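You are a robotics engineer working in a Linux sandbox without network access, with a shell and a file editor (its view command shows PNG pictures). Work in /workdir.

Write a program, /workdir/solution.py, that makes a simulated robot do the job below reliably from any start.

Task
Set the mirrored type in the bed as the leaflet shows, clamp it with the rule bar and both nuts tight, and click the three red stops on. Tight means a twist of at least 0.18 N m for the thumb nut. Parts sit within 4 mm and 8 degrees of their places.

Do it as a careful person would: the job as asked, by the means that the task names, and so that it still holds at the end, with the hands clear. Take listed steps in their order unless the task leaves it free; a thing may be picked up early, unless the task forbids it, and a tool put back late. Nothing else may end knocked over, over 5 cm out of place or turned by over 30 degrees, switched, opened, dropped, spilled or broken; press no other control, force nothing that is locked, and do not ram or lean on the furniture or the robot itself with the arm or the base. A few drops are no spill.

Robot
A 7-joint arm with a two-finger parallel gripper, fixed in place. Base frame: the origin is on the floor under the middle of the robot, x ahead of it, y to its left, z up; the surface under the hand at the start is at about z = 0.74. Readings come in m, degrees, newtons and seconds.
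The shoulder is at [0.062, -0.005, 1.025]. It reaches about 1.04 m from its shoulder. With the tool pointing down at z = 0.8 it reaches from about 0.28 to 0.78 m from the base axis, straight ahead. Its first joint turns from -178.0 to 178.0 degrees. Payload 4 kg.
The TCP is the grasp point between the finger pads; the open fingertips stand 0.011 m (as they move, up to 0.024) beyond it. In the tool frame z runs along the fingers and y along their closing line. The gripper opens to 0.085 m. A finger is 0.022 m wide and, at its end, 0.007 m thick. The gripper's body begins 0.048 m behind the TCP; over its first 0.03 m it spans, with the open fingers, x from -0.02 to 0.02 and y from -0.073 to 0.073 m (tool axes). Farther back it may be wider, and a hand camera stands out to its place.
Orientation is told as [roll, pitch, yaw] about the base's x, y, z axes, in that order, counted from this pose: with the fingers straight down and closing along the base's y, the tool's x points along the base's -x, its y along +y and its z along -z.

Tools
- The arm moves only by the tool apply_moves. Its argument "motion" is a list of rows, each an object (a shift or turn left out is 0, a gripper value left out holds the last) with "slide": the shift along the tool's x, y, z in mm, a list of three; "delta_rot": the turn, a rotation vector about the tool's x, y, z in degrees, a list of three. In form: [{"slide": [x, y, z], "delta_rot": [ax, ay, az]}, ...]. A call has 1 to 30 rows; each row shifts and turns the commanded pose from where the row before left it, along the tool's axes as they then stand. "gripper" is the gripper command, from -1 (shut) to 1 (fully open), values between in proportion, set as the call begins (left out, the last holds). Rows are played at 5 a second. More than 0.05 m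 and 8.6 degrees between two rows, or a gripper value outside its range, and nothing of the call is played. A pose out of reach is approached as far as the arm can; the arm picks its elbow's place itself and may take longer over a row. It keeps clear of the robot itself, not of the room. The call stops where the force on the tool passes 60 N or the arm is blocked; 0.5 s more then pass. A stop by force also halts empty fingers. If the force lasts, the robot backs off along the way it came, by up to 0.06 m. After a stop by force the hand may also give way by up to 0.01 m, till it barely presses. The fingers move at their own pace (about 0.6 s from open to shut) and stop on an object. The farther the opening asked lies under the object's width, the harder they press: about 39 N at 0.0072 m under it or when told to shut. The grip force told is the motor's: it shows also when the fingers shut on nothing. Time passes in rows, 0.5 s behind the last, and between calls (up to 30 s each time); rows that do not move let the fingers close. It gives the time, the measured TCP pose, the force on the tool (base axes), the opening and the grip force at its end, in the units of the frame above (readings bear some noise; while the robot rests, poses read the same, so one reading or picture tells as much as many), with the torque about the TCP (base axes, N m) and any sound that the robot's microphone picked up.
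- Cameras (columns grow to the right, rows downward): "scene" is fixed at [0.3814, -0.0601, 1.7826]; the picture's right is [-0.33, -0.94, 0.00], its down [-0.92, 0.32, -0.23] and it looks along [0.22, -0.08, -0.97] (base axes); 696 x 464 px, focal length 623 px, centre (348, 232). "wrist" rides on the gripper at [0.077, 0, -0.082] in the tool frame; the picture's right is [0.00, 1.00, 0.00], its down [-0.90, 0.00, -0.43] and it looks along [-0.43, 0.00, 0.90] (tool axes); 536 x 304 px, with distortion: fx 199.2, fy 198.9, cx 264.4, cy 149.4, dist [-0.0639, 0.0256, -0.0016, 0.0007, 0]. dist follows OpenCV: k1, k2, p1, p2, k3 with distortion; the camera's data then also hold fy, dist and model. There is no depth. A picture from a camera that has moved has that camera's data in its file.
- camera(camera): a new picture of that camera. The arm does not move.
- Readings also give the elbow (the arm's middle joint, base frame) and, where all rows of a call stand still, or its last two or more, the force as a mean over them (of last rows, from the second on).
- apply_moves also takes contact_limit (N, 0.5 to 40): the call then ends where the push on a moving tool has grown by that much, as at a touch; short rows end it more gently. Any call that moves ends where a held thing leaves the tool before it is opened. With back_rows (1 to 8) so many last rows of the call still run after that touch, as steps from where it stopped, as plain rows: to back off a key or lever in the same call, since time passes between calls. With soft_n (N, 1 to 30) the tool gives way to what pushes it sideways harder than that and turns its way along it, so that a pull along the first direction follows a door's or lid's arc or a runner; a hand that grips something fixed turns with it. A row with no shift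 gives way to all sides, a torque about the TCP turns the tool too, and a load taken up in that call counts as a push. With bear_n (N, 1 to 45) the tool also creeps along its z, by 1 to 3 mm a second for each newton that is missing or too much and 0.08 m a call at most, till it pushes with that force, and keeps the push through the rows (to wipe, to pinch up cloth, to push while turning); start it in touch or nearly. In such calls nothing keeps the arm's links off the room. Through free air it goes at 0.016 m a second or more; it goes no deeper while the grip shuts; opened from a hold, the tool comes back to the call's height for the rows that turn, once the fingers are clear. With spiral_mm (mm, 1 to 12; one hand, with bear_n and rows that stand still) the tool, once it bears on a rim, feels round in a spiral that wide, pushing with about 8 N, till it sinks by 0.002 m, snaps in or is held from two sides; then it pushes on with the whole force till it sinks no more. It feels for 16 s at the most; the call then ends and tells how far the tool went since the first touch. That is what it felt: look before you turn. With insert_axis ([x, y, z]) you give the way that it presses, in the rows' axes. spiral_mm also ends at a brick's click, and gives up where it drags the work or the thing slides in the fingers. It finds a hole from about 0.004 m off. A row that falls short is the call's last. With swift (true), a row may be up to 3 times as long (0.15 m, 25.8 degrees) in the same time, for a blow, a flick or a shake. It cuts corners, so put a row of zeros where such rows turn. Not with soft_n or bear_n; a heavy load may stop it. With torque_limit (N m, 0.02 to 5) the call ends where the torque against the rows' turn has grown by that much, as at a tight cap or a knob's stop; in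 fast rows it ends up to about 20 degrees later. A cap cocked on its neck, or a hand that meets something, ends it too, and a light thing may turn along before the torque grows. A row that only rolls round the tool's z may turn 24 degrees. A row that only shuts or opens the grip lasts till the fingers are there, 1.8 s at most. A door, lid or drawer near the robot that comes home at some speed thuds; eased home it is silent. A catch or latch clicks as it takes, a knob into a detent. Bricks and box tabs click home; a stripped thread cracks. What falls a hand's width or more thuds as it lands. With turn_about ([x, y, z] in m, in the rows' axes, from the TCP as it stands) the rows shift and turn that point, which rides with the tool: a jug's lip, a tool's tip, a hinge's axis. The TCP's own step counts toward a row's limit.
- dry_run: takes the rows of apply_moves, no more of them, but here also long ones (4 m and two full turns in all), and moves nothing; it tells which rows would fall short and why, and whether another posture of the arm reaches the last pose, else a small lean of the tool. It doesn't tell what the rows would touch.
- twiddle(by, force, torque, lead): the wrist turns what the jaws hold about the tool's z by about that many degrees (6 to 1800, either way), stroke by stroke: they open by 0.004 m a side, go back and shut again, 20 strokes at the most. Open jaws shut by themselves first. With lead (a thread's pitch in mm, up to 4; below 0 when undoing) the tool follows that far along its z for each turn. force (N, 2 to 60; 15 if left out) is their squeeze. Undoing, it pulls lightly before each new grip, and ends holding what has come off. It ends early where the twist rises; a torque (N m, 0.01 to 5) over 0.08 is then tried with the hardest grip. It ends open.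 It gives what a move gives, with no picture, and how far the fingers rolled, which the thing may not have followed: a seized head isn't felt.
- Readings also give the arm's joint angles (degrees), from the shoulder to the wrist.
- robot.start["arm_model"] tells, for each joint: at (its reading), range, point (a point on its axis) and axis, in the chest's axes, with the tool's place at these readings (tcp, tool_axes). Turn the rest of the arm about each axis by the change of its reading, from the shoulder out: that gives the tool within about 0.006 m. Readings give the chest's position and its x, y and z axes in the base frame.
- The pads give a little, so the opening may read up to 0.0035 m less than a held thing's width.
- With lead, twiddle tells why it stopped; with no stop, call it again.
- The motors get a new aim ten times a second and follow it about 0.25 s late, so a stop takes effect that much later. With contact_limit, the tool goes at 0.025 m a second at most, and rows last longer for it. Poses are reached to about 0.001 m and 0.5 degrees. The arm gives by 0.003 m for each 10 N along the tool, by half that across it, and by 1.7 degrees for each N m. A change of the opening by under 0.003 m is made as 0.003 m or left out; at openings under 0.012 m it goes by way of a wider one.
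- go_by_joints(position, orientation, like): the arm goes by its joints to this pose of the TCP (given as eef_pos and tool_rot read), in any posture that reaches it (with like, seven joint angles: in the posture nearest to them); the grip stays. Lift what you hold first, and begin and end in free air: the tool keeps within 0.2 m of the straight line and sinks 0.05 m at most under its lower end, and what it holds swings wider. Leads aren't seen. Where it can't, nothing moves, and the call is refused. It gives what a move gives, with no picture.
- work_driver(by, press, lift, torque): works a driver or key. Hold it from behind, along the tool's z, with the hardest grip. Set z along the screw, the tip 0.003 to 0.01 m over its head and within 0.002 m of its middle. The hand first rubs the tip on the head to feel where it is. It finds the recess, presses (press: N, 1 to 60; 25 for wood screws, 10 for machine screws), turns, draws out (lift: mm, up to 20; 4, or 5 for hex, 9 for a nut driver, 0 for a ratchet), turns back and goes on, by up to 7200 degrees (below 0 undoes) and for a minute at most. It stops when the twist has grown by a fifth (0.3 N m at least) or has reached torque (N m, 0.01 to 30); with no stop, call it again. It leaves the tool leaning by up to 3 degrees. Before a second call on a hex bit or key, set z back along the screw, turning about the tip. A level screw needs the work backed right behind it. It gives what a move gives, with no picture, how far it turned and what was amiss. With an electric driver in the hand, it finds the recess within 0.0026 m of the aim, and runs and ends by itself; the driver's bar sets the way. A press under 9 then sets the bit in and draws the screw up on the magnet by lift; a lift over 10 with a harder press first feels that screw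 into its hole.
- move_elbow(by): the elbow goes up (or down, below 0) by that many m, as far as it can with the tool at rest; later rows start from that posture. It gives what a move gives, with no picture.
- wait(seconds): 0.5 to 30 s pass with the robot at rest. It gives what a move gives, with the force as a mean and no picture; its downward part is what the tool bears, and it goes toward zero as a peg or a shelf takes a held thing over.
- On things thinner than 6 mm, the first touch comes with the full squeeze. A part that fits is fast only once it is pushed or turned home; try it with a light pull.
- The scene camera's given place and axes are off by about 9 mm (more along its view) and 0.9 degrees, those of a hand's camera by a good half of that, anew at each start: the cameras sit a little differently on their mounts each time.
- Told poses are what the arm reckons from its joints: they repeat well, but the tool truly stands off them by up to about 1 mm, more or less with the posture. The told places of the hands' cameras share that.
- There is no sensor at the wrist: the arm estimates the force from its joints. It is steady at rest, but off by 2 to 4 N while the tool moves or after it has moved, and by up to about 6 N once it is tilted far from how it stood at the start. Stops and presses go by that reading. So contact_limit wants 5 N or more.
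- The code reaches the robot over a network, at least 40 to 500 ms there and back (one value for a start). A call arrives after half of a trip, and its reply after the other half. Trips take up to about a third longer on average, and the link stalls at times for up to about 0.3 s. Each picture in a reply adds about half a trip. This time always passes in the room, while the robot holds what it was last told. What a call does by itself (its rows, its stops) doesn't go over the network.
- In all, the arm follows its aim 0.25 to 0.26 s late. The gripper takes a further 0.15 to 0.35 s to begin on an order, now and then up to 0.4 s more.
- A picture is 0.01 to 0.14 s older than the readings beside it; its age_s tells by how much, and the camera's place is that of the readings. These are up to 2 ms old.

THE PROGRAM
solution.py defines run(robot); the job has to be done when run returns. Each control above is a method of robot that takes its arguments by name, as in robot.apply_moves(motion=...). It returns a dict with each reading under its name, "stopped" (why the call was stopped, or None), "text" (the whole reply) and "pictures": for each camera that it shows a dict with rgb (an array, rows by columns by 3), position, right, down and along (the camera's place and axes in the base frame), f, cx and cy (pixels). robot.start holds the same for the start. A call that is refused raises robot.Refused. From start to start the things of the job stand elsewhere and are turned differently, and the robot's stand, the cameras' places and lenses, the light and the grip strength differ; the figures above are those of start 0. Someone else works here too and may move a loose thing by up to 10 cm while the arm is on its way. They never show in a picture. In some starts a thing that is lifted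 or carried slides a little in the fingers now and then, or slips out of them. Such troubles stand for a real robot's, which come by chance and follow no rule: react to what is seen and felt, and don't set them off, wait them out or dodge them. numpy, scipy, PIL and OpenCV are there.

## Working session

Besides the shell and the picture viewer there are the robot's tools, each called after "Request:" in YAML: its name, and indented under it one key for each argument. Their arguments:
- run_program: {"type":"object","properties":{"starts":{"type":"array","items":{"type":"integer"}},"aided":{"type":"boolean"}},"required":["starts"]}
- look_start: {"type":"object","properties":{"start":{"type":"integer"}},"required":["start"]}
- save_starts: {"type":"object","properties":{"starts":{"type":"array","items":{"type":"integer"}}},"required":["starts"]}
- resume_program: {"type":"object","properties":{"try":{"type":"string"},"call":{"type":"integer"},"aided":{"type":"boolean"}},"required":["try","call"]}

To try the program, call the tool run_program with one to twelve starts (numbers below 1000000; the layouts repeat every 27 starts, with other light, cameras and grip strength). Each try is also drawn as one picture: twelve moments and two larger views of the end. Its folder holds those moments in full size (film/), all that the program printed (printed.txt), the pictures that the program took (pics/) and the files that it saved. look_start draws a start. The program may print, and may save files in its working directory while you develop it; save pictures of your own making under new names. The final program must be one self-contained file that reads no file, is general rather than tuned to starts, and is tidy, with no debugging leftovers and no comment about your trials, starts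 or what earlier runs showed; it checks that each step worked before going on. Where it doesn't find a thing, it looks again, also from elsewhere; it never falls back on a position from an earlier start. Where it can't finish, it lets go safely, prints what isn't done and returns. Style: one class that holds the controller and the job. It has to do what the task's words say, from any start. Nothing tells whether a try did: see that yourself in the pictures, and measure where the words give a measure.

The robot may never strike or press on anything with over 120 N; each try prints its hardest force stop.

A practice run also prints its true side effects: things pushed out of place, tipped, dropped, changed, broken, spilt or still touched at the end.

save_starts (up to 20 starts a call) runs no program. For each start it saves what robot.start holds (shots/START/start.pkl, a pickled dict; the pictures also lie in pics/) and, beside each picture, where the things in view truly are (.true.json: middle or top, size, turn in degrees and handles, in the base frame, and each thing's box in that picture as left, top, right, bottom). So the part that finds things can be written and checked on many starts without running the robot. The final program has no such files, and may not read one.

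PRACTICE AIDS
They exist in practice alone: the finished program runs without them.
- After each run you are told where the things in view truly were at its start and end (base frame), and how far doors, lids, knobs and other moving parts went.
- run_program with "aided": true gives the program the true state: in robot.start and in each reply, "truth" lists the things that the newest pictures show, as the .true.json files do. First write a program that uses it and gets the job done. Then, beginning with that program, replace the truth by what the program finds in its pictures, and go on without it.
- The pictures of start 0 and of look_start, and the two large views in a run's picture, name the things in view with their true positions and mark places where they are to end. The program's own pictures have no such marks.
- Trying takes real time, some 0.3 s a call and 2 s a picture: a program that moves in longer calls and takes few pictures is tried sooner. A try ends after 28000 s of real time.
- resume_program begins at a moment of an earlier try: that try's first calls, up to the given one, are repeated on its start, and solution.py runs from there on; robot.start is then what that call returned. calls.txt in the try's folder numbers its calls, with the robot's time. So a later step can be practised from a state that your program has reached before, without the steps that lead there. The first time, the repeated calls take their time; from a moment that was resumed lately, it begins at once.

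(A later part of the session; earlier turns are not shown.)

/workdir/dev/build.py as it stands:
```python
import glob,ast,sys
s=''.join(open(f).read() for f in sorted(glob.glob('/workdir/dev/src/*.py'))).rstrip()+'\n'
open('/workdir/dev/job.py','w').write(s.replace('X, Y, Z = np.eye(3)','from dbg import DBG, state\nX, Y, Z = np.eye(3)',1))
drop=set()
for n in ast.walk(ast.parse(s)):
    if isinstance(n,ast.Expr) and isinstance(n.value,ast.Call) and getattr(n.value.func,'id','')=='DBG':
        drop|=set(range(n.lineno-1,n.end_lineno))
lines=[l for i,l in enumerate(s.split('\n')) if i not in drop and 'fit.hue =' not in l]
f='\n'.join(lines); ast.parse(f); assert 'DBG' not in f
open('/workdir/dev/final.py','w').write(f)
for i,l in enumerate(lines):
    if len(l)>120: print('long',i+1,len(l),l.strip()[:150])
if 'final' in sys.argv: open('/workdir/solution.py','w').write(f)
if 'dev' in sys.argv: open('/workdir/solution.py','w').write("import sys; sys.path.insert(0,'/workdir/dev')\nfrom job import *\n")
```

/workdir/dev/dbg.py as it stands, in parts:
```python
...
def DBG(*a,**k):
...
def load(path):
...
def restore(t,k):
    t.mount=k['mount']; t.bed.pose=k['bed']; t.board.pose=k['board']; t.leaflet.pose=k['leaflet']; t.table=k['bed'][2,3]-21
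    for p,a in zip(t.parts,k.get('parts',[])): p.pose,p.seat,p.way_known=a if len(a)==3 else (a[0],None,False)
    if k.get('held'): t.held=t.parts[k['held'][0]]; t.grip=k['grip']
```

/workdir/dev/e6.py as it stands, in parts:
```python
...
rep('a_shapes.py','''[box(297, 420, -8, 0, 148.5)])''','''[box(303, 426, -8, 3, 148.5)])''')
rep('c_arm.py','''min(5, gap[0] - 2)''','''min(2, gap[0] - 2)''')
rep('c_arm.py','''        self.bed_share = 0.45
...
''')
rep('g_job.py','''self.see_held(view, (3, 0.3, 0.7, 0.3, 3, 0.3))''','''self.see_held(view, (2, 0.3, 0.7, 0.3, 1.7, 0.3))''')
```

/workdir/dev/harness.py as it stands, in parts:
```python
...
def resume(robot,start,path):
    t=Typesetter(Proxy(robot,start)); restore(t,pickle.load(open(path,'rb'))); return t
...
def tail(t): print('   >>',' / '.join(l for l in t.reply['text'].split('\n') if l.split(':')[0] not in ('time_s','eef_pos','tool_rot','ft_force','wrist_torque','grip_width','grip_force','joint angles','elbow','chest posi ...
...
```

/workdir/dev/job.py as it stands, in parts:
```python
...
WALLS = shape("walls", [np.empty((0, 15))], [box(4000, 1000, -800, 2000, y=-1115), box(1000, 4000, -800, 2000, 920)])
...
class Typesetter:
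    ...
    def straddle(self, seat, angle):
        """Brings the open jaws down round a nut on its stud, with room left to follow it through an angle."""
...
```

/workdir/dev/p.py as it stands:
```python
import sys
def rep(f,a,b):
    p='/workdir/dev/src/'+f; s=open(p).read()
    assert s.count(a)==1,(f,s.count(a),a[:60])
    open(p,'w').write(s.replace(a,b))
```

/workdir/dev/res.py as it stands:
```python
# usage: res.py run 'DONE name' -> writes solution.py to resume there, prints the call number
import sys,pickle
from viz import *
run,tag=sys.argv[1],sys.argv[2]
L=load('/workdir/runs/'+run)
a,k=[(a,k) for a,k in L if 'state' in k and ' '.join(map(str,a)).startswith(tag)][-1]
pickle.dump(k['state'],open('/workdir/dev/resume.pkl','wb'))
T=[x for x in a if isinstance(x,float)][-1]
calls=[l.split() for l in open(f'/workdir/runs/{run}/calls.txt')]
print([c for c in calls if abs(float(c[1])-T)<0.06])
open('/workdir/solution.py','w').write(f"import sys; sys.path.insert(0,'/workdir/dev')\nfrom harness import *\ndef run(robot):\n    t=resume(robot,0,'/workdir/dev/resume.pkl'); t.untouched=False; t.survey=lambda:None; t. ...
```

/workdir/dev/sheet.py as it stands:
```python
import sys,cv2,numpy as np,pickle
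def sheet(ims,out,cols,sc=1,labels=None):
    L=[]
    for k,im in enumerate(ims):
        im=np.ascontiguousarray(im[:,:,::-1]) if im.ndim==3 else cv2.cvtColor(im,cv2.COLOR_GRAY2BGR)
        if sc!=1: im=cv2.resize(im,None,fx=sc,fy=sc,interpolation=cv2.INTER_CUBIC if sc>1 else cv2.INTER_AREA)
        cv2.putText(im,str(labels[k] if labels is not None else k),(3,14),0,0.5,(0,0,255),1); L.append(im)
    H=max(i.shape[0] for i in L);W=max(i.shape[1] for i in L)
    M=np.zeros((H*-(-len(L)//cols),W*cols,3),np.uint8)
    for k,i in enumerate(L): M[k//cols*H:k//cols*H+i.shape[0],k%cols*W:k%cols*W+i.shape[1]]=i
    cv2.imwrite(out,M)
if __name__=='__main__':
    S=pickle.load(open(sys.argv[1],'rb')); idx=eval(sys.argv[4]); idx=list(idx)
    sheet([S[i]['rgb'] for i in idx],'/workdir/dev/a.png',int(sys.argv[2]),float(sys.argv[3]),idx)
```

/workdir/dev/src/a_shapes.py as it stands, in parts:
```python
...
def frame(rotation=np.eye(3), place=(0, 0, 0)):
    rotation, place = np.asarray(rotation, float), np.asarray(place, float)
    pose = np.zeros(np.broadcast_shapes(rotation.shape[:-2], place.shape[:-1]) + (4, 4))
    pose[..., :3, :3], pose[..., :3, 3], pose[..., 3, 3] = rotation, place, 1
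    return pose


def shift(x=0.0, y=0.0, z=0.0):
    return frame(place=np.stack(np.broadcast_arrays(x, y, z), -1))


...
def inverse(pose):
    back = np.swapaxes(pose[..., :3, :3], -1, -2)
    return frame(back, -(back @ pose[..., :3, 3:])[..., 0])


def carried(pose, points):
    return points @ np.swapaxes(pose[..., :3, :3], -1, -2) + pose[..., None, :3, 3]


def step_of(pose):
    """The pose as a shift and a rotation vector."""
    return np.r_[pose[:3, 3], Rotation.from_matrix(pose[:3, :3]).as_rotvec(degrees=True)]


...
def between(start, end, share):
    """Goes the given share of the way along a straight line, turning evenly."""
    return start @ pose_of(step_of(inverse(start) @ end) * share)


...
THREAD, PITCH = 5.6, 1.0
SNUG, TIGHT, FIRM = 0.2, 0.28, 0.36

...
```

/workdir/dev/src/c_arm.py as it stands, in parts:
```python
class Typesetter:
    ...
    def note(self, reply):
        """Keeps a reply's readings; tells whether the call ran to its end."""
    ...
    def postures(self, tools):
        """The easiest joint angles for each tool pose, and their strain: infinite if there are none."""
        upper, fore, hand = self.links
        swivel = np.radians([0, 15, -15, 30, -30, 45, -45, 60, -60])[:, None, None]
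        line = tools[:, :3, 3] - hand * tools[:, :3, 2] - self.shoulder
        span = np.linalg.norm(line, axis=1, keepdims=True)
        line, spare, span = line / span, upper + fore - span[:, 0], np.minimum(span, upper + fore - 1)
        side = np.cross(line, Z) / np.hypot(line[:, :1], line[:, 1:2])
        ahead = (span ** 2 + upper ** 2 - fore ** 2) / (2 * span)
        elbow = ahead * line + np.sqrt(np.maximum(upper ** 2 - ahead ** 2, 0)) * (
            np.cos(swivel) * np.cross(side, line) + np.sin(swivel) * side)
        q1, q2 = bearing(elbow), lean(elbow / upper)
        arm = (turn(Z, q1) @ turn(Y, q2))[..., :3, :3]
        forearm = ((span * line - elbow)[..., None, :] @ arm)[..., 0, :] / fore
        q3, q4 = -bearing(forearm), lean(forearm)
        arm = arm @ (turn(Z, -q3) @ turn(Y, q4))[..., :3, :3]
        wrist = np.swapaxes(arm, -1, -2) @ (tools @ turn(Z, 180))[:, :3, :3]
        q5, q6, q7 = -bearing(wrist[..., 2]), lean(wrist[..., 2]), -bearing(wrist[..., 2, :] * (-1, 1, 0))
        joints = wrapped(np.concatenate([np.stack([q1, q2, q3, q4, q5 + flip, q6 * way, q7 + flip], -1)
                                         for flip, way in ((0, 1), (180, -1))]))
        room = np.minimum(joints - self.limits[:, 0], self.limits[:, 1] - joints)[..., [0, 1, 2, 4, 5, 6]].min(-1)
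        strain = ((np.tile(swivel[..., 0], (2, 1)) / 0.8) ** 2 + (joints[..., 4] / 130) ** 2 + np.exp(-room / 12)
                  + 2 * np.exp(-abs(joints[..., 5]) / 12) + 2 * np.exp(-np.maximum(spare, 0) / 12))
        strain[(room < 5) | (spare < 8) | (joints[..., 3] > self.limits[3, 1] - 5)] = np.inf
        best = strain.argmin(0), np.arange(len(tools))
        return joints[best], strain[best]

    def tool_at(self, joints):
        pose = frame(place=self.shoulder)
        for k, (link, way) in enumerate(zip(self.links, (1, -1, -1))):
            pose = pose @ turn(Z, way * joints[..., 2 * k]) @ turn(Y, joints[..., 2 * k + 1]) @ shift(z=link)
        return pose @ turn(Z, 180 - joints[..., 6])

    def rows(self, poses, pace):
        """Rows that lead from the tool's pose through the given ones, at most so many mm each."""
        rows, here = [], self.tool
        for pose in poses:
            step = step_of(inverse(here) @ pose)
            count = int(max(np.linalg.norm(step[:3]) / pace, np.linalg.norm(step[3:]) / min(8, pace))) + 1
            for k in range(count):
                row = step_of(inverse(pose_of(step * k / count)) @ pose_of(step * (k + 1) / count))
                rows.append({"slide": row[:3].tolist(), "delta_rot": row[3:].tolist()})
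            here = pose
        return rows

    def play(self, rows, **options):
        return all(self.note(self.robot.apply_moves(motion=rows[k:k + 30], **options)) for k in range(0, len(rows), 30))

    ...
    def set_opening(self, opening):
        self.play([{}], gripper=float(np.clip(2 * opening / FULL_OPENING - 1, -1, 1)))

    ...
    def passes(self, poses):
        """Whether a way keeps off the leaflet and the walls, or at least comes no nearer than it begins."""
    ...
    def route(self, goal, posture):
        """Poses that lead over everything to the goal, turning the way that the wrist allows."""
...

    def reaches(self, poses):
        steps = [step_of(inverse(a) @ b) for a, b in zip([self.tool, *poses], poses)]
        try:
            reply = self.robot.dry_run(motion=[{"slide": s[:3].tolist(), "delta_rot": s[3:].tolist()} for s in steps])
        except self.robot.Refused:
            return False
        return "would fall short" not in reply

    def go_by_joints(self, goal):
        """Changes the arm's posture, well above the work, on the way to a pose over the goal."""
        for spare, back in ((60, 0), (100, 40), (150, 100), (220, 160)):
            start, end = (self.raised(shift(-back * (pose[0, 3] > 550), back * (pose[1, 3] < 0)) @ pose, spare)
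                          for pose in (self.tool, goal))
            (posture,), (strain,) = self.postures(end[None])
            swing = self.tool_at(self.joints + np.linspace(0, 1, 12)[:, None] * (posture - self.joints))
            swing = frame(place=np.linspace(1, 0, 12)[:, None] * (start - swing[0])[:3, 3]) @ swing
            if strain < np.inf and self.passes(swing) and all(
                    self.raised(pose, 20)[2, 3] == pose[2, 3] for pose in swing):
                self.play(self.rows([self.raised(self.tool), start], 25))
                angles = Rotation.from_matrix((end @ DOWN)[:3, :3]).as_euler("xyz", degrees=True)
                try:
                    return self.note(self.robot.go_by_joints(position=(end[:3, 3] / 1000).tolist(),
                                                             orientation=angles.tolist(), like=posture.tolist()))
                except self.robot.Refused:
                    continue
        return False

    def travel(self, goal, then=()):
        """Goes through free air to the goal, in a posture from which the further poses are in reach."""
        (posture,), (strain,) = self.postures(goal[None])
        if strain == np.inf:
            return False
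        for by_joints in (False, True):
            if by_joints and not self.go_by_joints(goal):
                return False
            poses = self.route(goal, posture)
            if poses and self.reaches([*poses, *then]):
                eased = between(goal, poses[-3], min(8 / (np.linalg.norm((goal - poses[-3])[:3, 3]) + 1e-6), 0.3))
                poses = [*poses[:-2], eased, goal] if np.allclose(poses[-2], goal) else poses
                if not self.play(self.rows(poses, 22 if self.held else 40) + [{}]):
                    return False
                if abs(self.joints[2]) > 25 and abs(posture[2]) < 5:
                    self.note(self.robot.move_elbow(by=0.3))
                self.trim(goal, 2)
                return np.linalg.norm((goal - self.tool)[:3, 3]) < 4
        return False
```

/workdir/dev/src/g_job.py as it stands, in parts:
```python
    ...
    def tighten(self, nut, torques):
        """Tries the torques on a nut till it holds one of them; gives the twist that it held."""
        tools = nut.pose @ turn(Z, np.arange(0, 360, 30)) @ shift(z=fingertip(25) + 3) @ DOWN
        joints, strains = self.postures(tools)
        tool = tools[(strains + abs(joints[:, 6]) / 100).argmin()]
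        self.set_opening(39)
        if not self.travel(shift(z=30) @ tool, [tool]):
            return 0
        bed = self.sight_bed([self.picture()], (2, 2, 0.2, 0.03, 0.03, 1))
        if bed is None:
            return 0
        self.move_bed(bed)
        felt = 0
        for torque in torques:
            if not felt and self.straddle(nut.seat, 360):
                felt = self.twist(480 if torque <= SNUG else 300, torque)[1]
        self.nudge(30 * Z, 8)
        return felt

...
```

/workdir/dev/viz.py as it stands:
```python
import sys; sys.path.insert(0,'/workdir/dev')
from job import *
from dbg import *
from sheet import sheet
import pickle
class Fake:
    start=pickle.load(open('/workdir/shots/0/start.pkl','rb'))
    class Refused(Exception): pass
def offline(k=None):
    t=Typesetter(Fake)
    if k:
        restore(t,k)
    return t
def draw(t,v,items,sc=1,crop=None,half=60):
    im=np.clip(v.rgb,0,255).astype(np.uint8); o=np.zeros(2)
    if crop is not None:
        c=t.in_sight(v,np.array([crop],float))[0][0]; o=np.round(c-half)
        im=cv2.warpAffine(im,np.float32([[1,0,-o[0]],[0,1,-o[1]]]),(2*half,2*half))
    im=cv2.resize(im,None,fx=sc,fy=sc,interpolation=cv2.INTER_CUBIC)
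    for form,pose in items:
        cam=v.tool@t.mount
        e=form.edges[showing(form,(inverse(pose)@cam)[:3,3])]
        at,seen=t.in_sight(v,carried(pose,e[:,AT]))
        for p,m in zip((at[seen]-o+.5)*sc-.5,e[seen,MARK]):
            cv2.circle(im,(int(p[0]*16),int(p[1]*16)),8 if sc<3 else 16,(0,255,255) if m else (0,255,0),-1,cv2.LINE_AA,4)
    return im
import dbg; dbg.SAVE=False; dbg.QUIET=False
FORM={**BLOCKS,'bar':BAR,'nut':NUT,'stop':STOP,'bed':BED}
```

```bash
cd /workdir/dev; cat src/f_hand.py
```

```text
    # ----------------------------------------------------------------------------------- handling

    def ease(self, tools, width, spare, things):
        """What each tool pose costs when jaws that are open by so much spare close on a width there."""
        flat = tools.reshape(-1, 4, 4)
        cost = np.where(flat[:, 2, 2] < -0.33, (flat[:, 2, 2] + 1) ** 2, np.inf)
        for failed in self.failed_poses:
            cost += 3 * (abs(flat - failed) < (0.4, 0.4, 0.4, 40)).all((1, 2))
        for back, weight in ((0, 1), (22, 1), (HOVER, 0)):
            live = np.flatnonzero(cost < np.inf)
            if len(live):
                boxes = np.vstack([hand_boxes(width + spare), hand_boxes(width if back == 0 else width + spare)[:2]])
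                gap = self.clearance(flat[live] @ shift(z=-back), boxes, things)
                pads, rest = np.delete(gap, np.s_[4:13], 1).min(1), gap[:, 4:13].min(1)
                tight = np.exp(1 - np.maximum(pads, 1)) + np.exp((3 - np.maximum(rest, 3)) / 4)
                cost[live] += np.where((pads > 1) & (rest > 3), weight * tight, np.inf)
        for back in (0, HOVER):
            live = np.flatnonzero(cost < np.inf)
            if len(live):
                cost[live] += 0.5 * self.postures(flat[live] @ shift(z=-back))[1]
        return cost.reshape(tools.shape[:-2])

    def holds(self, part, straight):
        """The best ways to take a part where it lies, for each pair of its faces and each opening of the jaws."""
        form, middle, things = part.form, middle_of(part.form, part.pose), self.things(but=[part])
        if len(form.spins) > 2:
            part.pose = part.pose @ turn(Z, bearing(part.pose[2, :3]))
        inward = np.cross(middle * (1, 1, 0), Z) / np.hypot(*middle[:2])
        # The jaws square up a part that they meet a little askew.
        askew = np.array([0] if straight or form is STOP else [0, 6, 12])
        starts = (frame(place=middle) @ turn(inward, askew) @ frame(place=-middle))[:, None] @ part.pose @ form.spins
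        starts, askew = starts.reshape(-1, 4, 4), np.repeat(askew, len(form.spins))[:, None]
        holds = []
        for ways, spare in itertools.product(grasps(form, straight), (14, 8)):
            tools = starts[:, None] @ ways.poses
            costs = self.ease(tools, ways.width, spare, things) + ways.costs + (askew + 14 - spare) / 4
            unsure = (costs < np.inf) & (askew > 0)
            if unsure.any():
                meets = self.clearance(tools[unsure], hand_boxes(ways.width + spare), [part]).min(1) < 0.5
                costs[unsure] += np.where(meets, np.inf, 0)
            good = [k for k in np.argsort(costs.min(0))[:300] if costs[:, k].min() < np.inf]
            if good:
                holds.append(Record(width=ways.width, opening=ways.width + spare, poses=ways.poses[good],
                                    tools=tools[costs.argmin(0)[good], good], costs=costs.min(0)[good]))
        return holds

    def plan(self, part, holds, seats):
        """The best of the holds by which a part can also be put in one of the seats, if there is one."""
        best = None
        for hold in holds:
            if not best or hold.costs[0] < best.cost:
                costs = self.ease(seats[:, None] @ hold.poses, hold.width, 8, self.things(but=[part])) + hold.costs
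                seat, way = np.unravel_index(costs.argmin(), costs.shape)
                if costs.min() < (best.cost if best else np.inf):
                    best = Record(cost=costs.min(), seat=seats[seat], width=hold.width, opening=hold.opening,
                                  grip=inverse(hold.poses[way]), tool=hold.tools[way])
        return best

    def free_spots(self, part, rests, count):
        """For the level places in easy reach that have the most room: the poses in which a part fits there."""
        x, y = grid(self.board.pose[0, 3] + np.arange(-195, 100, 15), self.board.pose[1, 3] + np.arange(-390, 391, 15))
        spots = np.c_[x, y, np.zeros(len(x))]
        reach = min(np.ptp(part.form.corners, axis=0).max() / 2 + 10, 50)
        rings = np.c_[np.vstack([circle(reach, 16), circle(reach / 2, 8)]), np.zeros(24)]
        levels = self.level_at(spots[:, None] + rings)
        spots[:, 2] = levels.max(1)
        room = np.full(len(spots), 110.0)
        for thing in self.things(but=[part, self.board]):
            for low, high in thing.form.boxes:
                local = carried(inverse(thing.pose), spots)
                room = np.minimum(room, np.linalg.norm(local - np.clip(local, low, high), axis=1))
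        worth = (room - 0.3 * np.maximum(abs(np.hypot(x, y) - 560) - 60, 0) - 15 * (spots[:, 2] == self.table)
                 - 0.08 * np.linalg.norm(spots - part.pose[:3, 3], axis=1))
        worth[(np.ptp(levels, axis=1) > 1) | (room < reach + 5)] = -np.inf
        turns = np.array([turn(Z, yaw) @ rest for rest in rests for yaw in range(0, 360, 20)])
        while count and len(turns) and worth.max() > -np.inf:
            spot = spots[worth.argmax()]
            seats = laid(part.form, turns, *spot)
            fits = self.clearance(shift(z=9) @ seats, part.form.boxes, self.things(but=[part])).min(1) > 8
            worth[np.linalg.norm(spots - spot, axis=1) < (70 if fits.any() else 20)] = -np.inf
            if fits.any():
                count -= 1
                yield seats[fits]

    def plan_upright(self, part, holds):
        plans = (self.plan(part, holds, seats) for seats in self.free_spots(part, part.form.rests[:1], 3))
        return next(filter(None, plans), None)

    def plan_regrasp(self, part):
        """A way to put a part down upright in easy reach, or else so that it can be set upright from there."""
        holds, pose = self.holds(part, False), part.pose
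        plan, detours = self.plan_upright(part, holds), []
        if plan:
            return plan
        for seats in self.free_spots(part, part.form.rests[1:3], 3):
            plans = filter(None, (self.plan(part, holds, some) for some in np.array_split(seats, min(len(seats), 8))))
            for plan in sorted(plans, key=lambda plan: plan.cost)[:3]:
                part.pose = plan.seat
                onward = self.plan_upright(part, self.holds(part, False))
                part.pose = pose
                if onward:
                    return plan
                detours.append(plan)
        return detours[0] if detours else None

    def last_look(self, part):
        """Looks at a part from just over it; gives how far it lies off, or None if it is not as thought."""
        view, others = self.picture(), self.things(but=[part])
        guesses = [(part.form, part.pose)]
        if part.form.kind == "block" and lean(part.pose[:3, 2]) < 45:
            guesses += [(block.form, part.pose @ turn(Z, spin)) for block in self.blocks if block.seat is None
                        for spin in (0, 180)[block is part:3 - len(block.form.spins)]]
        fit, *rivals = [self.fit(*guess, [view], (1.5, 1.5, 1.5, 3, 3, 3), screens=others) for guess in guesses]
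        offset = (middle_of(part.form, fit.pose) - middle_of(part.form, part.pose)) * (1, 1, 0)
        DBG('hover', part.name, step_of(inverse(part.pose) @ fit.pose), round(max([r.proof for r in rivals], default=0), 1), fit=fit, views=[view])
        confirmed = part.last_seen is not None and np.linalg.norm(middle_of(part.form, part.pose) - part.last_seen) < 3
        least, lead = (0.3, 1.2) if confirmed else (0.5, 0.3)
        if fit.share < least or any(rival.proof > fit.proof + lead for rival in rivals) or np.linalg.norm(offset) > 4:
            return self.lose(part)
        if part.form is STOP and (self.bore_darkness(fit.pose, [view])[1] or 0) > 0.3:
            part.way_known = False
            return None
        if np.linalg.norm(step_of(inverse(part.pose) @ fit.pose)[3:]) > 4:
            part.pose = fit.pose
            return None
        return offset

    def pick(self, part, plan):
        """Takes a part as planned; tells whether it is in the hand."""
        self.set_opening(plan.opening)
        if not self.travel(plan.tool @ shift(z=-HOVER), [plan.tool]):
            DBG('no way')
            self.failed_poses.append(plan.tool)
            return False
        offset = self.last_look(part)
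        if offset is None:
            return False
        tool = frame(place=offset) @ plan.tool
        self.move(tool @ shift(z=-24))
        self.move(tool, 5, contact_limit=9)
        self.untouched = False
        miss = step_of(inverse(tool) @ self.tool)
        if np.linalg.norm(miss[:3]) < 2.5:
            self.set_opening(0)
            DBG('closed', miss, round(self.opening, 1), plan.width)
            if abs(self.opening + 1 - plan.width) < 3:
                slid = (inverse(self.tool) @ tool)[:3, 3] * (1, 0, 1)
                self.held, self.held_width, self.grip = part, plan.width, frame(place=slid) @ plan.grip
                if self.nudge(12 * Z, 6):
                    self.nudge(25 * Z, 15)
                return self.still_held()
            self.set_opening(plan.opening)
        DBG('missed', miss, self.reply['stopped'])
        self.failed_poses.append(plan.tool)
        self.move(self.tool @ shift(z=-HOVER))
        self.lose(part)
        return False

    def still_held(self):
        if self.held and abs(self.opening + 1 - self.held_width) > 3.5:
            DBG('dropped', self.held.name, self.opening, self.reply['stopped'])
            self.held.pose = self.tool @ self.grip
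            self.lose(self.held)
            self.held = None
        return self.held is not None

    def see_held(self, view, give):
        """Measures how the part sits in the jaws, where it may have slid; tells whether it was seen."""
        form, pose = self.held.form, view.tool @ self.grip

        def credit(fit):
            """A single view can't tell a slide along its rays, so one has to be paid for with proof."""
            slide = (middle_of(form, fit.pose) - middle_of(form, pose)) @ view.tool[:3, :3]
            turned = np.linalg.norm(step_of(inverse(pose) @ fit.pose)[3:])
            return fit.proof - abs(slide) @ (0.3, 0.3, 0.15) - 0.06 * turned

        depths, pitches = grid((0, 4, 8), (0, -12, 12))
        guesses = view.tool @ shift(z=depths) @ turn(Y, pitches) @ self.grip
        fit = max((self.fit(form, guess, [view], give) for guess in guesses), key=credit)
        DBG('held', step_of(inverse(pose) @ fit.pose), fit=fit, views=[view], grip=self.grip)
        if fit.share > 0.32:
            self.grip = inverse(view.tool) @ fit.pose
        return fit.share > 0.32

    def let_go(self):
        """Opens the jaws a little and draws the hand back."""
        part, self.held = self.held, None
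        part.pose = self.tool @ self.grip
        self.set_opening(self.held_width + 8)
        self.move(self.tool @ shift(z=-15), 6)
        self.move(self.tool @ shift(z=-25))

    def lower(self, height):
        """Goes straight down till the tool is at a height or meets something; gives how far it is still above."""
        for _ in range(3):
            before = self.tool[2, 3]
            if self.nudge((height - 0.8 - before) * Z, 3, contact_limit=6) or before - self.tool[2, 3] < 0.8:
                break
            if self.tool[2, 3] < height + 1 or not self.still_held():
                break
            self.nudge(0.5 * Z)
        return self.tool[2, 3] - height

    def put_down(self, seat):
        """Sets the held part down on a free spot; tells whether the hand is empty."""
        arrived = self.travel(shift(z=30) @ seat @ inverse(self.grip), [seat @ inverse(self.grip)])
        if self.still_held() and arrived:
            self.see_held(self.picture(), (2, 2, 2, 4, 4, 4))
            tool = seat @ inverse(self.grip)
            self.move(shift(z=8) @ tool)
            above = self.lower(tool[2, 3])
            DBG('put', round(above, 1), self.force)
            if self.still_held() and above < 5:
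                part = self.held
                self.let_go()
                part.pose = shift(*(part.pose - seat)[:2, 3]) @ seat
                if 5 < lean(seat[:3, 2]) < 45:
                    self.lose(part)
        if self.still_held():
            self.failed_poses.append(seat @ inverse(self.grip))
        return not self.held

    def set_aside(self):
        """Frees the hand: puts down what it holds, as it holds it, wherever there is room."""
        part = self.held
        up = (self.tool @ self.grip)[2, :3]
        rest = max(part.form.rests, key=lambda rest: rest[2, :3] @ up + 0.3 * rest[2, 2])
        for seats in self.free_spots(part, [rest], 4):
            costs = self.ease(shift(z=1.5) @ seats @ inverse(self.grip), self.held_width, 8, self.things())
            if costs.min() < np.inf and self.put_down(seats[costs.argmin()]):
                return
        self.lower(self.table)
        if self.still_held():
            self.let_go()
            self.lose(part)

    def fetch(self, part, seat):
        """Gets a part into the hand so that it can go to its seat in the bed; gives that seat, spun to suit."""
        for _ in range(20):
            self.seek(part)
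            if part.form is STOP and not part.way_known:
                self.find_bore(part)
                continue
            plan = self.plan(part, self.holds(part, True), self.bed.pose @ seat @ part.form.spins)
            if plan:
                if self.pick(part, plan):
                    return inverse(self.bed.pose) @ plan.seat
                continue
            plan = self.plan_regrasp(part)
            DBG('regrasp', part.name, plan and (round(plan.cost, 1), plan.width, lean(-plan.tool[:3, 2]).round(), plan.seat[:3, 3].round(), lean(plan.seat[:3, 2]).round()))
            if not plan:
                self.make_room(part)
            elif self.pick(part, plan) and not self.put_down(plan.seat):
                self.set_aside()
        raise RuntimeError(f"the {part.name} could not be taken")

    def plan_shove(self, part):
        """A pose behind a part from which the shut fingertips push it to where it can be taken, and their way."""
        pose, things, plans = part.pose, self.things(but=[part]), []
        points, middle = carried(pose, part.form.corners), middle_of(part.form, pose)
        heights, sides = grid(np.arange(points[:, 2].min() + 2, points[:, 2].max() - 2.5, 0.5), (90, -90))
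        for heading in range(0, 360, 15):
            way = turn(Z, heading)[:3, 0]
            path = frame(place=np.outer((5, 15, 30), way) + 2 * Z) @ pose
            if self.clearance(path, part.form.boxes, things).min() > 0.5:
                behind = middle + (((points - middle) @ way).min() - 11) * way
                tools = shift(*behind[:2], heights + fingertip(0)) @ turn(Z, heading + sides) @ DOWN
                costs = sum(self.ease(frame(place=far * way) @ tools, 0, 0, things) for far in (0, 17, 34))
                costs += 0.3 * (heights - heights[0]) + 0.2 * np.linalg.norm(behind - middle)
                plans.append(Record(cost=costs.min(), tool=tools[costs.argmin()], way=34 * way, end=path[-1]))
        for plan in sorted(plans, key=lambda plan: plan.cost)[:8]:
            part.pose = shift(z=-2) @ plan.end
            onward = plan.cost < np.inf and self.plan_regrasp(part)
            part.pose = pose
            if onward:
                return plan
        return None

    def make_room(self, part):
        """Pushes a part that the jaws can't get at into the open, or else moves its nearest neighbour away."""
        shove = self.plan_shove(part)
        others = [other for other in self.loose() if other is not part and other.pose is not None]
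        DBG('shove', part.name, shove and (round(shove.cost, 1), shove.way.round(), shove.tool[:3, 3].round(1)))
        if shove:
            self.set_opening(0)
            if self.travel(shift(z=30) @ shove.tool, [shove.tool]):
                self.untouched = False
                if self.lower(shove.tool[2, 3] + 0.8) < 1.5:
                    self.nudge(shove.way, 2, contact_limit=9)
                DBG('shoved', self.tool[:3, 3].round(1), self.reply['stopped'])
                self.nudge(30 * Z - 0.1 * shove.way, 8)
            self.set_opening(40)
        elif others:
            other = min(others, key=lambda other: self.clearance(part.pose[None], part.form.boxes, [other]).min())
            plan = self.plan_regrasp(other)
            if plan and self.pick(other, plan) and not self.put_down(plan.seat):
                self.set_aside()
        self.lose(part)
```

```bash
cd /workdir/dev; grep -n "def hand_boxes" -A22 src/a_shapes.py; cat > w3.py <<'E'
import sys,glob
from viz import *
def follow(t,poses,joints):
    track=[joints]
    for a,b in zip(poses,poses[1:]):
        s=step_of(inverse(a)@b); n=int(max(np.linalg.norm(s[:3])/25,np.linalg.norm(s[3:])/4))+1
        for k in range(1,n+1):
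            pose=between(a,b,k/n)
            tools=t.tool_at(joints+np.vstack([np.zeros(7),0.1*np.eye(7)]))
            steps=np.array([step_of(inverse(tools[0])@p) for p in [*tools[1:],pose]])
            joints=joints+0.1*np.linalg.lstsq(steps[:7].T,steps[7],rcond=None)[0]
            track.append(joints)
    return np.array(track)
errs=[]
for run in sys.argv[1:]:
    L=load(run)
    A=[k['arm'] for a,k in L if 'arm' in k]
    t=offline([k['state'] for a,k in L if 'state' in k][-1]); t.walls.pose=shift(*t.board.pose[:3,3]); t.opening=30
    calls={round(float(l.split()[1]),1):l.split()[3] for l in open(run+'/calls.txt') if len(l.split())>3 and l.split()[3] not in('camera','dry_run')}
    for a,b in zip(A,A[1:]):
        s=step_of(inverse(a[2])@b[2])
        if calls.get(round(b[0],1))=='apply_moves' and (np.linalg.norm(s[:3])>100 or np.linalg.norm(s[3:])>30):
            t.tool,t.joints=a[2],a[1]
            poses=t.route(b[2],b[1])
            if not poses: continue
            tr=follow(t,[a[2],*poses],a[1])
            e=abs(tr[-1]-b[1]).max(); errs.append(e)
            if e>8 or b[5]: print(run[-3:],b[0],a[1].round(),b[1].round(),tr[-1].round(),(b[5] or '')[:40])
print(len(errs),np.percentile(errs,[50,75,90,95,99]))
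E
python w3.py ../runs/022_start133 ../runs/022_start184 | cut -c1-190
```

```text
284:def hand_boxes(opening):
285-    """Boxes in the tool frame: the two pads first, then the rest of the fingers, the hand and the wrist."""
286-    tip, half = fingertip(opening), opening / 2
287-    finger = [(22, 0, 7, tip - 38, tip), (16, 7, 12, tip - 38, tip - 6), (39, 0, 31, tip - 64, tip - 36)]
288-    boxes = [box(width, outer - inner, low, high, y=side * (half + (inner + outer) / 2))
289-             for width, inner, outer, low, high in finger for side in (1, -1)]
290-    return np.array(boxes + [box(42, 2 * max(half + 31, 66), -100, -52), box(76, 80, -145, -68),
291-                             box(24, 44, -140, -85, -50), box(94, 94, -350, -140), box(50, 96, -185, -135, 60),
292-                             box(40, 32, -125, -64, 78), box(30, 20, -130, -85, 50)])
293-
294-
295-def solids(pose, boxes):
296-    """Boxes as the poses of their middles and their half sizes."""
297-    return pose[..., None, :, :] @ frame(place=boxes.mean(1)), (boxes[:, 1] - boxes[:, 0]) / 2
298-
299-
300-def gaps(first, second):
301-    """The least gap between each of the first solids and all of the second, by separating axes."""
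302-    (a, a_half), (b, b_half) = first, second
303-    relative = inverse(a)[..., None, :, :] @ b
304-    axes, offset = relative[..., :3, :3], relative[..., :3, 3]
305-    size, a_half = abs(axes), a_half[:, None]
306-    gap = np.maximum((abs(offset) - a_half - (size * b_half[:, None]).sum(-1)).max(-1),
133 1149.7 [24. 33. -0. 98.  3. 50. 63.] [ 17.  45.  68. 140.  84. -68. 142.] [ 20.  55.  77. 138.  82. -80. 141.] 
133 1156.7 [ 17.  45.  68. 140.  84. -68. 142.] [ 12.  56.  32.  74. -14.  88.  27.] [ 17.  61.  46.  73. -24.  90.  35.] 
133 1208.3 [ 12.  39.   3. 110.  55.  32.  63.] [-73.  71. -56. 135.  10. -32.  71.] [-79.  79. -68. 137. -14. -33.  97.] stopped in row 21: the arm was blocked (
133 1450.6 [ 23.  36.   2. 117.  55.  35.  50.] [-80.  70. -60. 133.  12.  -7.  82.] [-82.  71. -65. 134. -25.  -8. 118.] stopped in row 19: the arm was blocked (
184 189.4 [ 34.  35.  -5. 115. -68.  10.  13.] [  11.   55.  -59.  120.  -69.  -49. -104.] [  69.   39.   27.  121. -138.   13.  -58.] 
184 212.6 [  40.   47.  -11.   83. -171.  -49.   34.] [ 85.  82.  88.  57. -68.  65.   7.] [ 83.  89. 100.  55. -81.  72.   9.] 
184 431.7 [  35.   50.   21.   73.  -19.   61. -102.] [116.  71.  48. 131. -42. -25. -45.] [ 125.   85.   63.  130.    8.  -18. -103.] 
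184 449.5 [ 85.  56.  13. 128. -60. -53.  -9.] [  15.   72.  -59.   63. -153.  -76.  101.] [  21.   64.  -38.   64. -173.  -72.  113.] 
184 469.8 [  13.   77.  -62.   55. -153.  -83.  104.] [ 41.  47. -19.  82.  17.  53. -85.] [  23.   59.  -60.   83.   53.   68. -109.] 
184 525.3 [ 23.  73. -10.  31.  -9.  51.  37.] [ 22.  61. -31.  61.   2.  72. 107.] [ 21.  60. -34.  61.   4.  73. 106.] stopped in row 18: the held thing left t
184 812.6 [ 35.  50.  -0.  86. -41.  49. -67.] [ 97.  64.  42. 134.  -8. -55. -45.] [108.  77.  59. 133.   5. -55. -71.] 
184 890.1 [39. 67. -9. 35. 10. 78. 87.] [32. 49. -5. 73.  4. 58. 65.] [33. 49. -4. 73.  3. 58. 66.] stopped in row 10: the held thing left t
184 1631.1 [11. 50. 13. 82.  8. 72. 34.] [-90.  67. -61. 138.  -8. -18.  91.] [-90.  64. -61. 139.  -4. -18.  85.] stopped in row 18: the arm was blocked (
223 [ 0.87  1.25  2.24  6.02 39.68]
```

```bash
cd /workdir/dev; cat > ed.py <<'E'
from p import rep
rep('c_arm.py','''        strain[(room < 5) | (spare < 8) | (joints[..., 3] > self.limits[3, 1] - 5)] = np.inf
''','''        strain[(room < 5) | (spare < 8) | (joints[..., 3] > self.limits[3, 1] - 5)] = np.inf
        strain[self.elbow_room(joints) < 10] = np.inf
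''')
rep('c_arm.py','''    def rows(self, poses, pace):
''','''    def elbow_room(self, joints):
        """How much nearer the elbow may come to the wall at the right."""
        elbow = self.shoulder[1] + self.links[0] * np.sin(np.radians(joints[..., :2])).prod(-1)
        return elbow - 40 - carried(self.walls.pose, WALLS.boxes[0])[1, 1]

    def rows(self, poses, pace):
''')
rep('c_arm.py','''    def reaches(self, poses):
''','''    def elbow_passes(self, poses):
        """Whether the elbow keeps off the wall as the arm follows a way with the least motion of its joints."""
        joints, bent = self.joints, abs(self.joints[5])
        for (start, end), share in itertools.product(zip([self.tool, *poses], poses), np.linspace(0.2, 1, 5)):
            here, *tools = self.tool_at(joints + 0.1 * np.eye(8, 7, -1))
            *steps, step = (step_of(inverse(here) @ tool) for tool in (*tools, between(start, end, share)))
            joints = joints + 0.1 * np.linalg.pinv(np.transpose(steps)) @ step
            # As the wrist comes straight, the elbow may swing far out to either side.
            straight = joints[5] * np.sign(self.joints[5]) < min(12, bent - 5)
            if self.elbow_room(np.array([-90, 90]) if straight else joints) < min(self.elbow_room(self.joints) - 5, 0):
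                DBG('elbow', self.joints.round(), joints.round())
                return False
        return True

    def reaches(self, poses):
''')
rep('c_arm.py','''            swing = self.tool_at(self.joints + np.linspace(0, 1, 12)[:, None] * (posture - self.joints))
            swing = frame(place=np.linspace(1, 0, 12)[:, None] * (start - swing[0])[:3, 3]) @ swing
            if strain < np.inf and self.passes(swing) and all(
''','''            joints = np.linspace(self.joints, posture, 12)
            swing, room = self.tool_at(joints), self.elbow_room(joints)
            swing = frame(place=np.linspace(start - swing[0], 0, 12)[:, :3, 3]) @ swing
            if strain < np.inf and room.min() > min(room[0] - 5, 0) and self.passes(swing) and all(
''')
rep('c_arm.py','''            if poses and self.reaches([*poses, *then]):
''','''            if poses and self.elbow_passes([*poses, *then]) and self.reaches([*poses, *then]):
''')
rep('c_arm.py','''                except self.robot.Refused:
                    continue
''','''                except self.robot.Refused:
                    DBG('joints refused', self.joints.round(), posture.round())
                    continue
''')
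E
python ed.py; python build.py dev
cat > /workdir/solution.py <<'E'
import sys; sys.path.insert(0,'/workdir/dev')
from harness import *
def run(robot):
    t=resume(robot,0,'/workdir/dev/resume.pkl'); t.untouched=False
    nut=t.nuts[0]
    for force,torque,by in ((60,.36,120),(60,.28,120),(60,.28,120),(35,.28,120),(35,.36,120),(60,.36,120),(60,.5,120),(15,.28,120),(15,.22,120)):
        t.straddle(nut.seat,120)
        t0=t.reply['time_s']
        t.note(robot.twiddle(by=by,force=force,lead=1.0,torque=torque))
        print(force,torque,round(t.reply['time_s']-t0),step_of(inverse(t.bed.pose)@t.tool)[:3]); tail(t)
    t.straddle(nut.seat,120)
    t.set_opening(0); print('grip',t.reply['grip_force'],t.opening,t.reply['wrist_torque'])
    for k in range(12):
        t.play([{'delta_rot':[0,0,1.5]},{},{}]); print(k,t.reply['wrist_torque'],round(t.opening,1),t.reply['tool_rot'],t.force)
    t.set_opening(39)
E
python - <<'E'
import sys; sys.path.insert(0,'/workdir/dev')
from viz import *
L=load('/workdir/runs/022_start169')
a,k=[(a,k) for a,k in L if 'state' in k and ' '.join(map(str,a)).startswith('DONE tight')][-1]
pickle.dump(k['state'],open('/workdir/dev/resume.pkl','wb'))
E
```

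```text
(no output)
```

Request:
resume_program:
  try: "022_start169"
  call: 527

```text
start 169: the program ran to its end; ended at 1819 s after 33 calls; force stops 0; side effects: none; picture: runs/023_start169/film.png
truly, at the start (base frame, m): type bed middle [0.56, 0.031, 0.764], turned 168.0 degrees; letter n block middle [0.708, 0.242, 0.761], turned -65.0 degrees; letter i block middle [0.59, 0.341, 0.761], turned 44.0 degrees; letter g block middle [0.673, -0.25, 0.761], turned -167.0 degrees; letter h block middle [0.544, 0.285, 0.761], turned -98.0 degrees; letter t block middle [0.699, 0.182, 0.761], turned 101.0 degrees; star block middle [0.822, -0.05, 0.752], turned -76.0 degrees; letter o block middle [0.637, 0.193, 0.761], turned 19.0 degrees; letter w block middle [0.755, 0.321, 0.761], turned 56.0 degrees; letter l block middle [0.542, 0.181, 0.761], turned -178.0 degrees; moon block middle [0.548, 0.353, 0.758], turned 0.0 degrees; brass rule bar middle [0.751, 0.025, 0.766], turned -90.0 degrees; thumb nut middle [0.565, -0.131, 0.754], turned 7.0 degrees; thumb nut middle [0.609, -0.118, 0.754], turned -47.0 degrees; lay stop middle [0.497, -0.237, 0.747], turned 162.0 degrees; lay stop middle [0.592, -0.195, 0.756], turned 147.0 degrees
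truly, at the end (base frame, m): type bed middle [0.56, 0.032, 0.764], turned 167.0 degrees; letter n block middle [0.51, 0.007, 0.768], turned -13.0 degrees; letter i block middle [0.529, 0.002, 0.768], turned -13.0 degrees; letter g block middle [0.547, -0.002, 0.768], turned 167.0 degrees; letter h block middle [0.571, -0.008, 0.769], turned 167.0 degrees; letter t block middle [0.594, -0.013, 0.769], turned 167.0 degrees; star block middle [0.521, 0.077, 0.768], turned 167.0 degrees; letter o block middle [0.542, 0.072, 0.768], turned -13.0 degrees; letter w block middle [0.572, 0.065, 0.769], turned 167.0 degrees; letter l block middle [0.598, 0.059, 0.769], turned 167.0 degrees; moon block middle [0.614, 0.055, 0.769], turned 167.0 degrees; brass rule bar middle [0.56, 0.031, 0.771], turned -13.0 degrees; thumb nut middle [0.649, 0.011, 0.773], turned -21.0 degrees; thumb nut middle [0.47, 0.053, 0.773], turned 154.0 degrees; lay stop middle [0.497, -0.237, 0.747], turned 162.0 degrees; lay stop middle [0.592, -0.194, 0.756], turned 73.0 degrees
60 0.36 18 [92.93 -0.04 33.71]
   >> mean force: [-0.42, -0.89, -0.96] / fingers rolled: 120.0 / strokes: 3
60 0.28 14 [92.17 -0.72 32.81]
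   >> mean force: [-0.38, -1.06, -0.36] / fingers rolled: 21.0 / strokes: 2 / stopped: the twist at the wrist rose to the torque asked for
60 0.28 26 [92.41 -0.46 33.31]
   >> mean force: [-0.74, -0.88, 0.03] / fingers rolled: 120.0 / strokes: 4
35 0.28 33 [92.21 -0.92 33.51]
   >> mean force: [-0.81, -0.33, 1.08] / fingers rolled: 120.0 / strokes: 4
35 0.36 24 [91.68 -0.83 33.51]
   >> mean force: [-0.42, -0.93, 0.0] / fingers rolled: 120.0 / strokes: 2
60 0.36 36 [91.97 -0.76 33.31]
   >> mean force: [-0.3, -0.64, 0.81] / fingers rolled: 120.0 / strokes: 3
60 0.5 34 [91.99 -0.86 33.31]
   >> mean force: [-1.48, -0.84, 0.54] / fingers rolled: 120.0 / strokes: 3
15 0.28 35 [92.48 -0.75 33.01]
   >> mean force: [-0.99, 0.36, 0.86] / fingers rolled: 58.0 / strokes: 4 / stopped: the twist at the wrist rose to the torque asked for
15 0.22 12 [92.83 -0.47 33.51]
   >> mean force: [-0.09, -1.51, 0.32] / fingers rolled: 1.0 / strokes: 2 / stopped: the twist at the wrist rose to the torque asked for
grip 21.9 23.7 [0.21, -0.1, 0.21]
0 [0.3, 0.12, 0.31] 23.7 [0.1, 0.0, 38.4] [-1.8  0.   0.9]
1 [0.25, 0.12, 0.29] 24.0 [0.3, 0.1, 36.8] [-1.6  0.4  0.4]
2 [0.28, 0.12, 0.4] 24.0 [0.2, 0.3, 35.3] [-1.8 -0.2  0.5]
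3 [0.04, 0.14, 0.41] 24.3 [0.1, 0.0, 33.5] [-1.   1.1  0.2]
4 [0.08, 0.13, 0.46] 24.3 [0.2, 0.0, 32.3] [-1.3  1.   0.2]
5 [0.07, 0.19, 0.23] 24.8 [0.1, 0.0, 30.8] [-1.4  1.5  0.1]
6 [0.06, 0.13, 0.4] 24.8 [0.3, 0.0, 29.1] [-1.4  1.9  0.3]
7 [-0.01, 0.01, 0.31] 24.8 [0.2, 0.1, 27.5] [-1.6  2.5  0.3]
8 [0.0, 0.05, 0.24] 24.8 [0.0, 0.0, 25.8] [-2.2  2.6  0. ]
9 [-0.01, 0.0, 0.37] 25.3 [0.2, 0.1, 24.5] [-2.6  2.8  0.5]
10 [-0.08, -0.01, 0.42] 25.3 [-0.1, 0.0, 23.0] [-2.5  2.7  0.4]
11 [0.07, -0.05, 0.22] 25.3 [0.1, 0.1, 21.7] [-2.2  2.3  0.3]
```

```bash
cd /workdir/dev; grep -n "SNUG" src/a_shapes.py; cat > ed.py <<'E'
from p import rep
rep('a_shapes.py','0.2, 0.28, 0.36','0.2, 0.23, 0.36')
rep('g_job.py','480 if torque <= SNUG else 300','480 if torque <= SNUG else 240')
E
python ed.py; grep -n -B2 -A2 "SNUG" src/a_shapes.py; sed -i "s/t.table=k\['bed'\]\[2,3\]-21/t.table=k['bed'][2,3]-21; t.walls.pose=sys.modules['job'].shift(*k['board'][:3,3]) if k['board'] is not None else t.walls.pose/" dbg.py; python build.py dev; python res.py 022_start133 'DONE tight'
```

```text
213:SNUG, TIGHT, FIRM = 0.2, 0.28, 0.36
211-BED_THICKNESS, BOARD_THICKNESS, BAR_SEAT, BAR_THICKNESS, NUT_HEIGHT, STOP_HEIGHT = 12.0, 9.0, 2.0, 5.0, 10.6, 20.5
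212-THREAD, PITCH = 5.6, 1.0
213:SNUG, TIGHT, FIRM = 0.2, 0.23, 0.36
214-
215-BED_RIM = shape("bed", [rim(oblong(230, 170, 8), 0, EITHER, 6, sign=-1)], [box(230, 170, -BED_THICKNESS, 0)])
[['512', '1128.0', 's', 'apply_moves']]
```

Request:
resume_program:
  try: "022_start133"
  call: 512

```text
start 133: the program ran to its end; ended at 1753 s after 364 calls; force stops 0; side effects: none; picture: runs/024_start133/film.png
truly, at the start (base frame, m): type bed middle [0.484, 0.2, 0.764], turned 16.0 degrees; letter n block middle [0.504, 0.56, 0.756], turned 85.0 degrees; letter i block middle [0.59, 0.472, 0.761], turned -93.0 degrees; letter g block middle [0.605, -0.123, 0.752], turned 164.0 degrees; letter h block middle [0.678, 0.445, 0.761], turned -90.0 degrees; letter t block middle [0.568, 0.562, 0.757], turned 145.0 degrees; star block middle [0.766, 0.15, 0.752], turned 169.0 degrees; letter o block middle [0.593, 0.423, 0.761], turned 47.0 degrees; letter w block middle [0.738, 0.565, 0.752], turned 141.0 degrees; letter l block middle [0.529, 0.449, 0.761], turned 76.0 degrees; moon block middle [0.471, 0.412, 0.761], turned -124.0 degrees; brass rule bar middle [0.675, 0.148, 0.764], turned 98.0 degrees; thumb nut middle [0.546, -0.086, 0.754], turned -120.0 degrees; thumb nut middle [0.642, -0.055, 0.754], turned -141.0 degrees; lay stop middle [0.467, -0.065, 0.756], turned 137.0 degrees; lay stop middle [0.46, -0.003, 0.756], turned 86.0 degrees
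truly, at the end (base frame, m): type bed middle [0.485, 0.201, 0.764], turned 15.0 degrees; letter n block middle [0.517, 0.247, 0.768], turned -165.0 degrees; letter i block middle [0.498, 0.242, 0.768], turned -165.0 degrees; letter g block middle [0.481, 0.236, 0.768], turned 15.0 degrees; letter h block middle [0.457, 0.23, 0.768], turned 15.0 degrees; letter t block middle [0.434, 0.224, 0.769], turned 15.0 degrees; star block middle [0.541, 0.179, 0.768], turned 15.0 degrees; letter o block middle [0.52, 0.173, 0.768], turned 15.0 degrees; letter w block middle [0.491, 0.165, 0.768], turned 15.0 degrees; letter l block middle [0.465, 0.158, 0.769], turned 15.0 degrees; moon block middle [0.449, 0.153, 0.769], turned 15.0 degrees; brass rule bar middle [0.485, 0.201, 0.771], turned 15.0 degrees; thumb nut middle [0.574, 0.225, 0.773], turned 142.0 degrees; thumb nut middle [0.397, 0.176, 0.773], turned -161.0 degrees; lay stop middle [0.395, 0.233, 0.772], turned 108.0 degrees; lay stop middle [0.539, 0.141, 0.772], turned -100.0 degrees
The type is set and clamped, and the stops are on.
```

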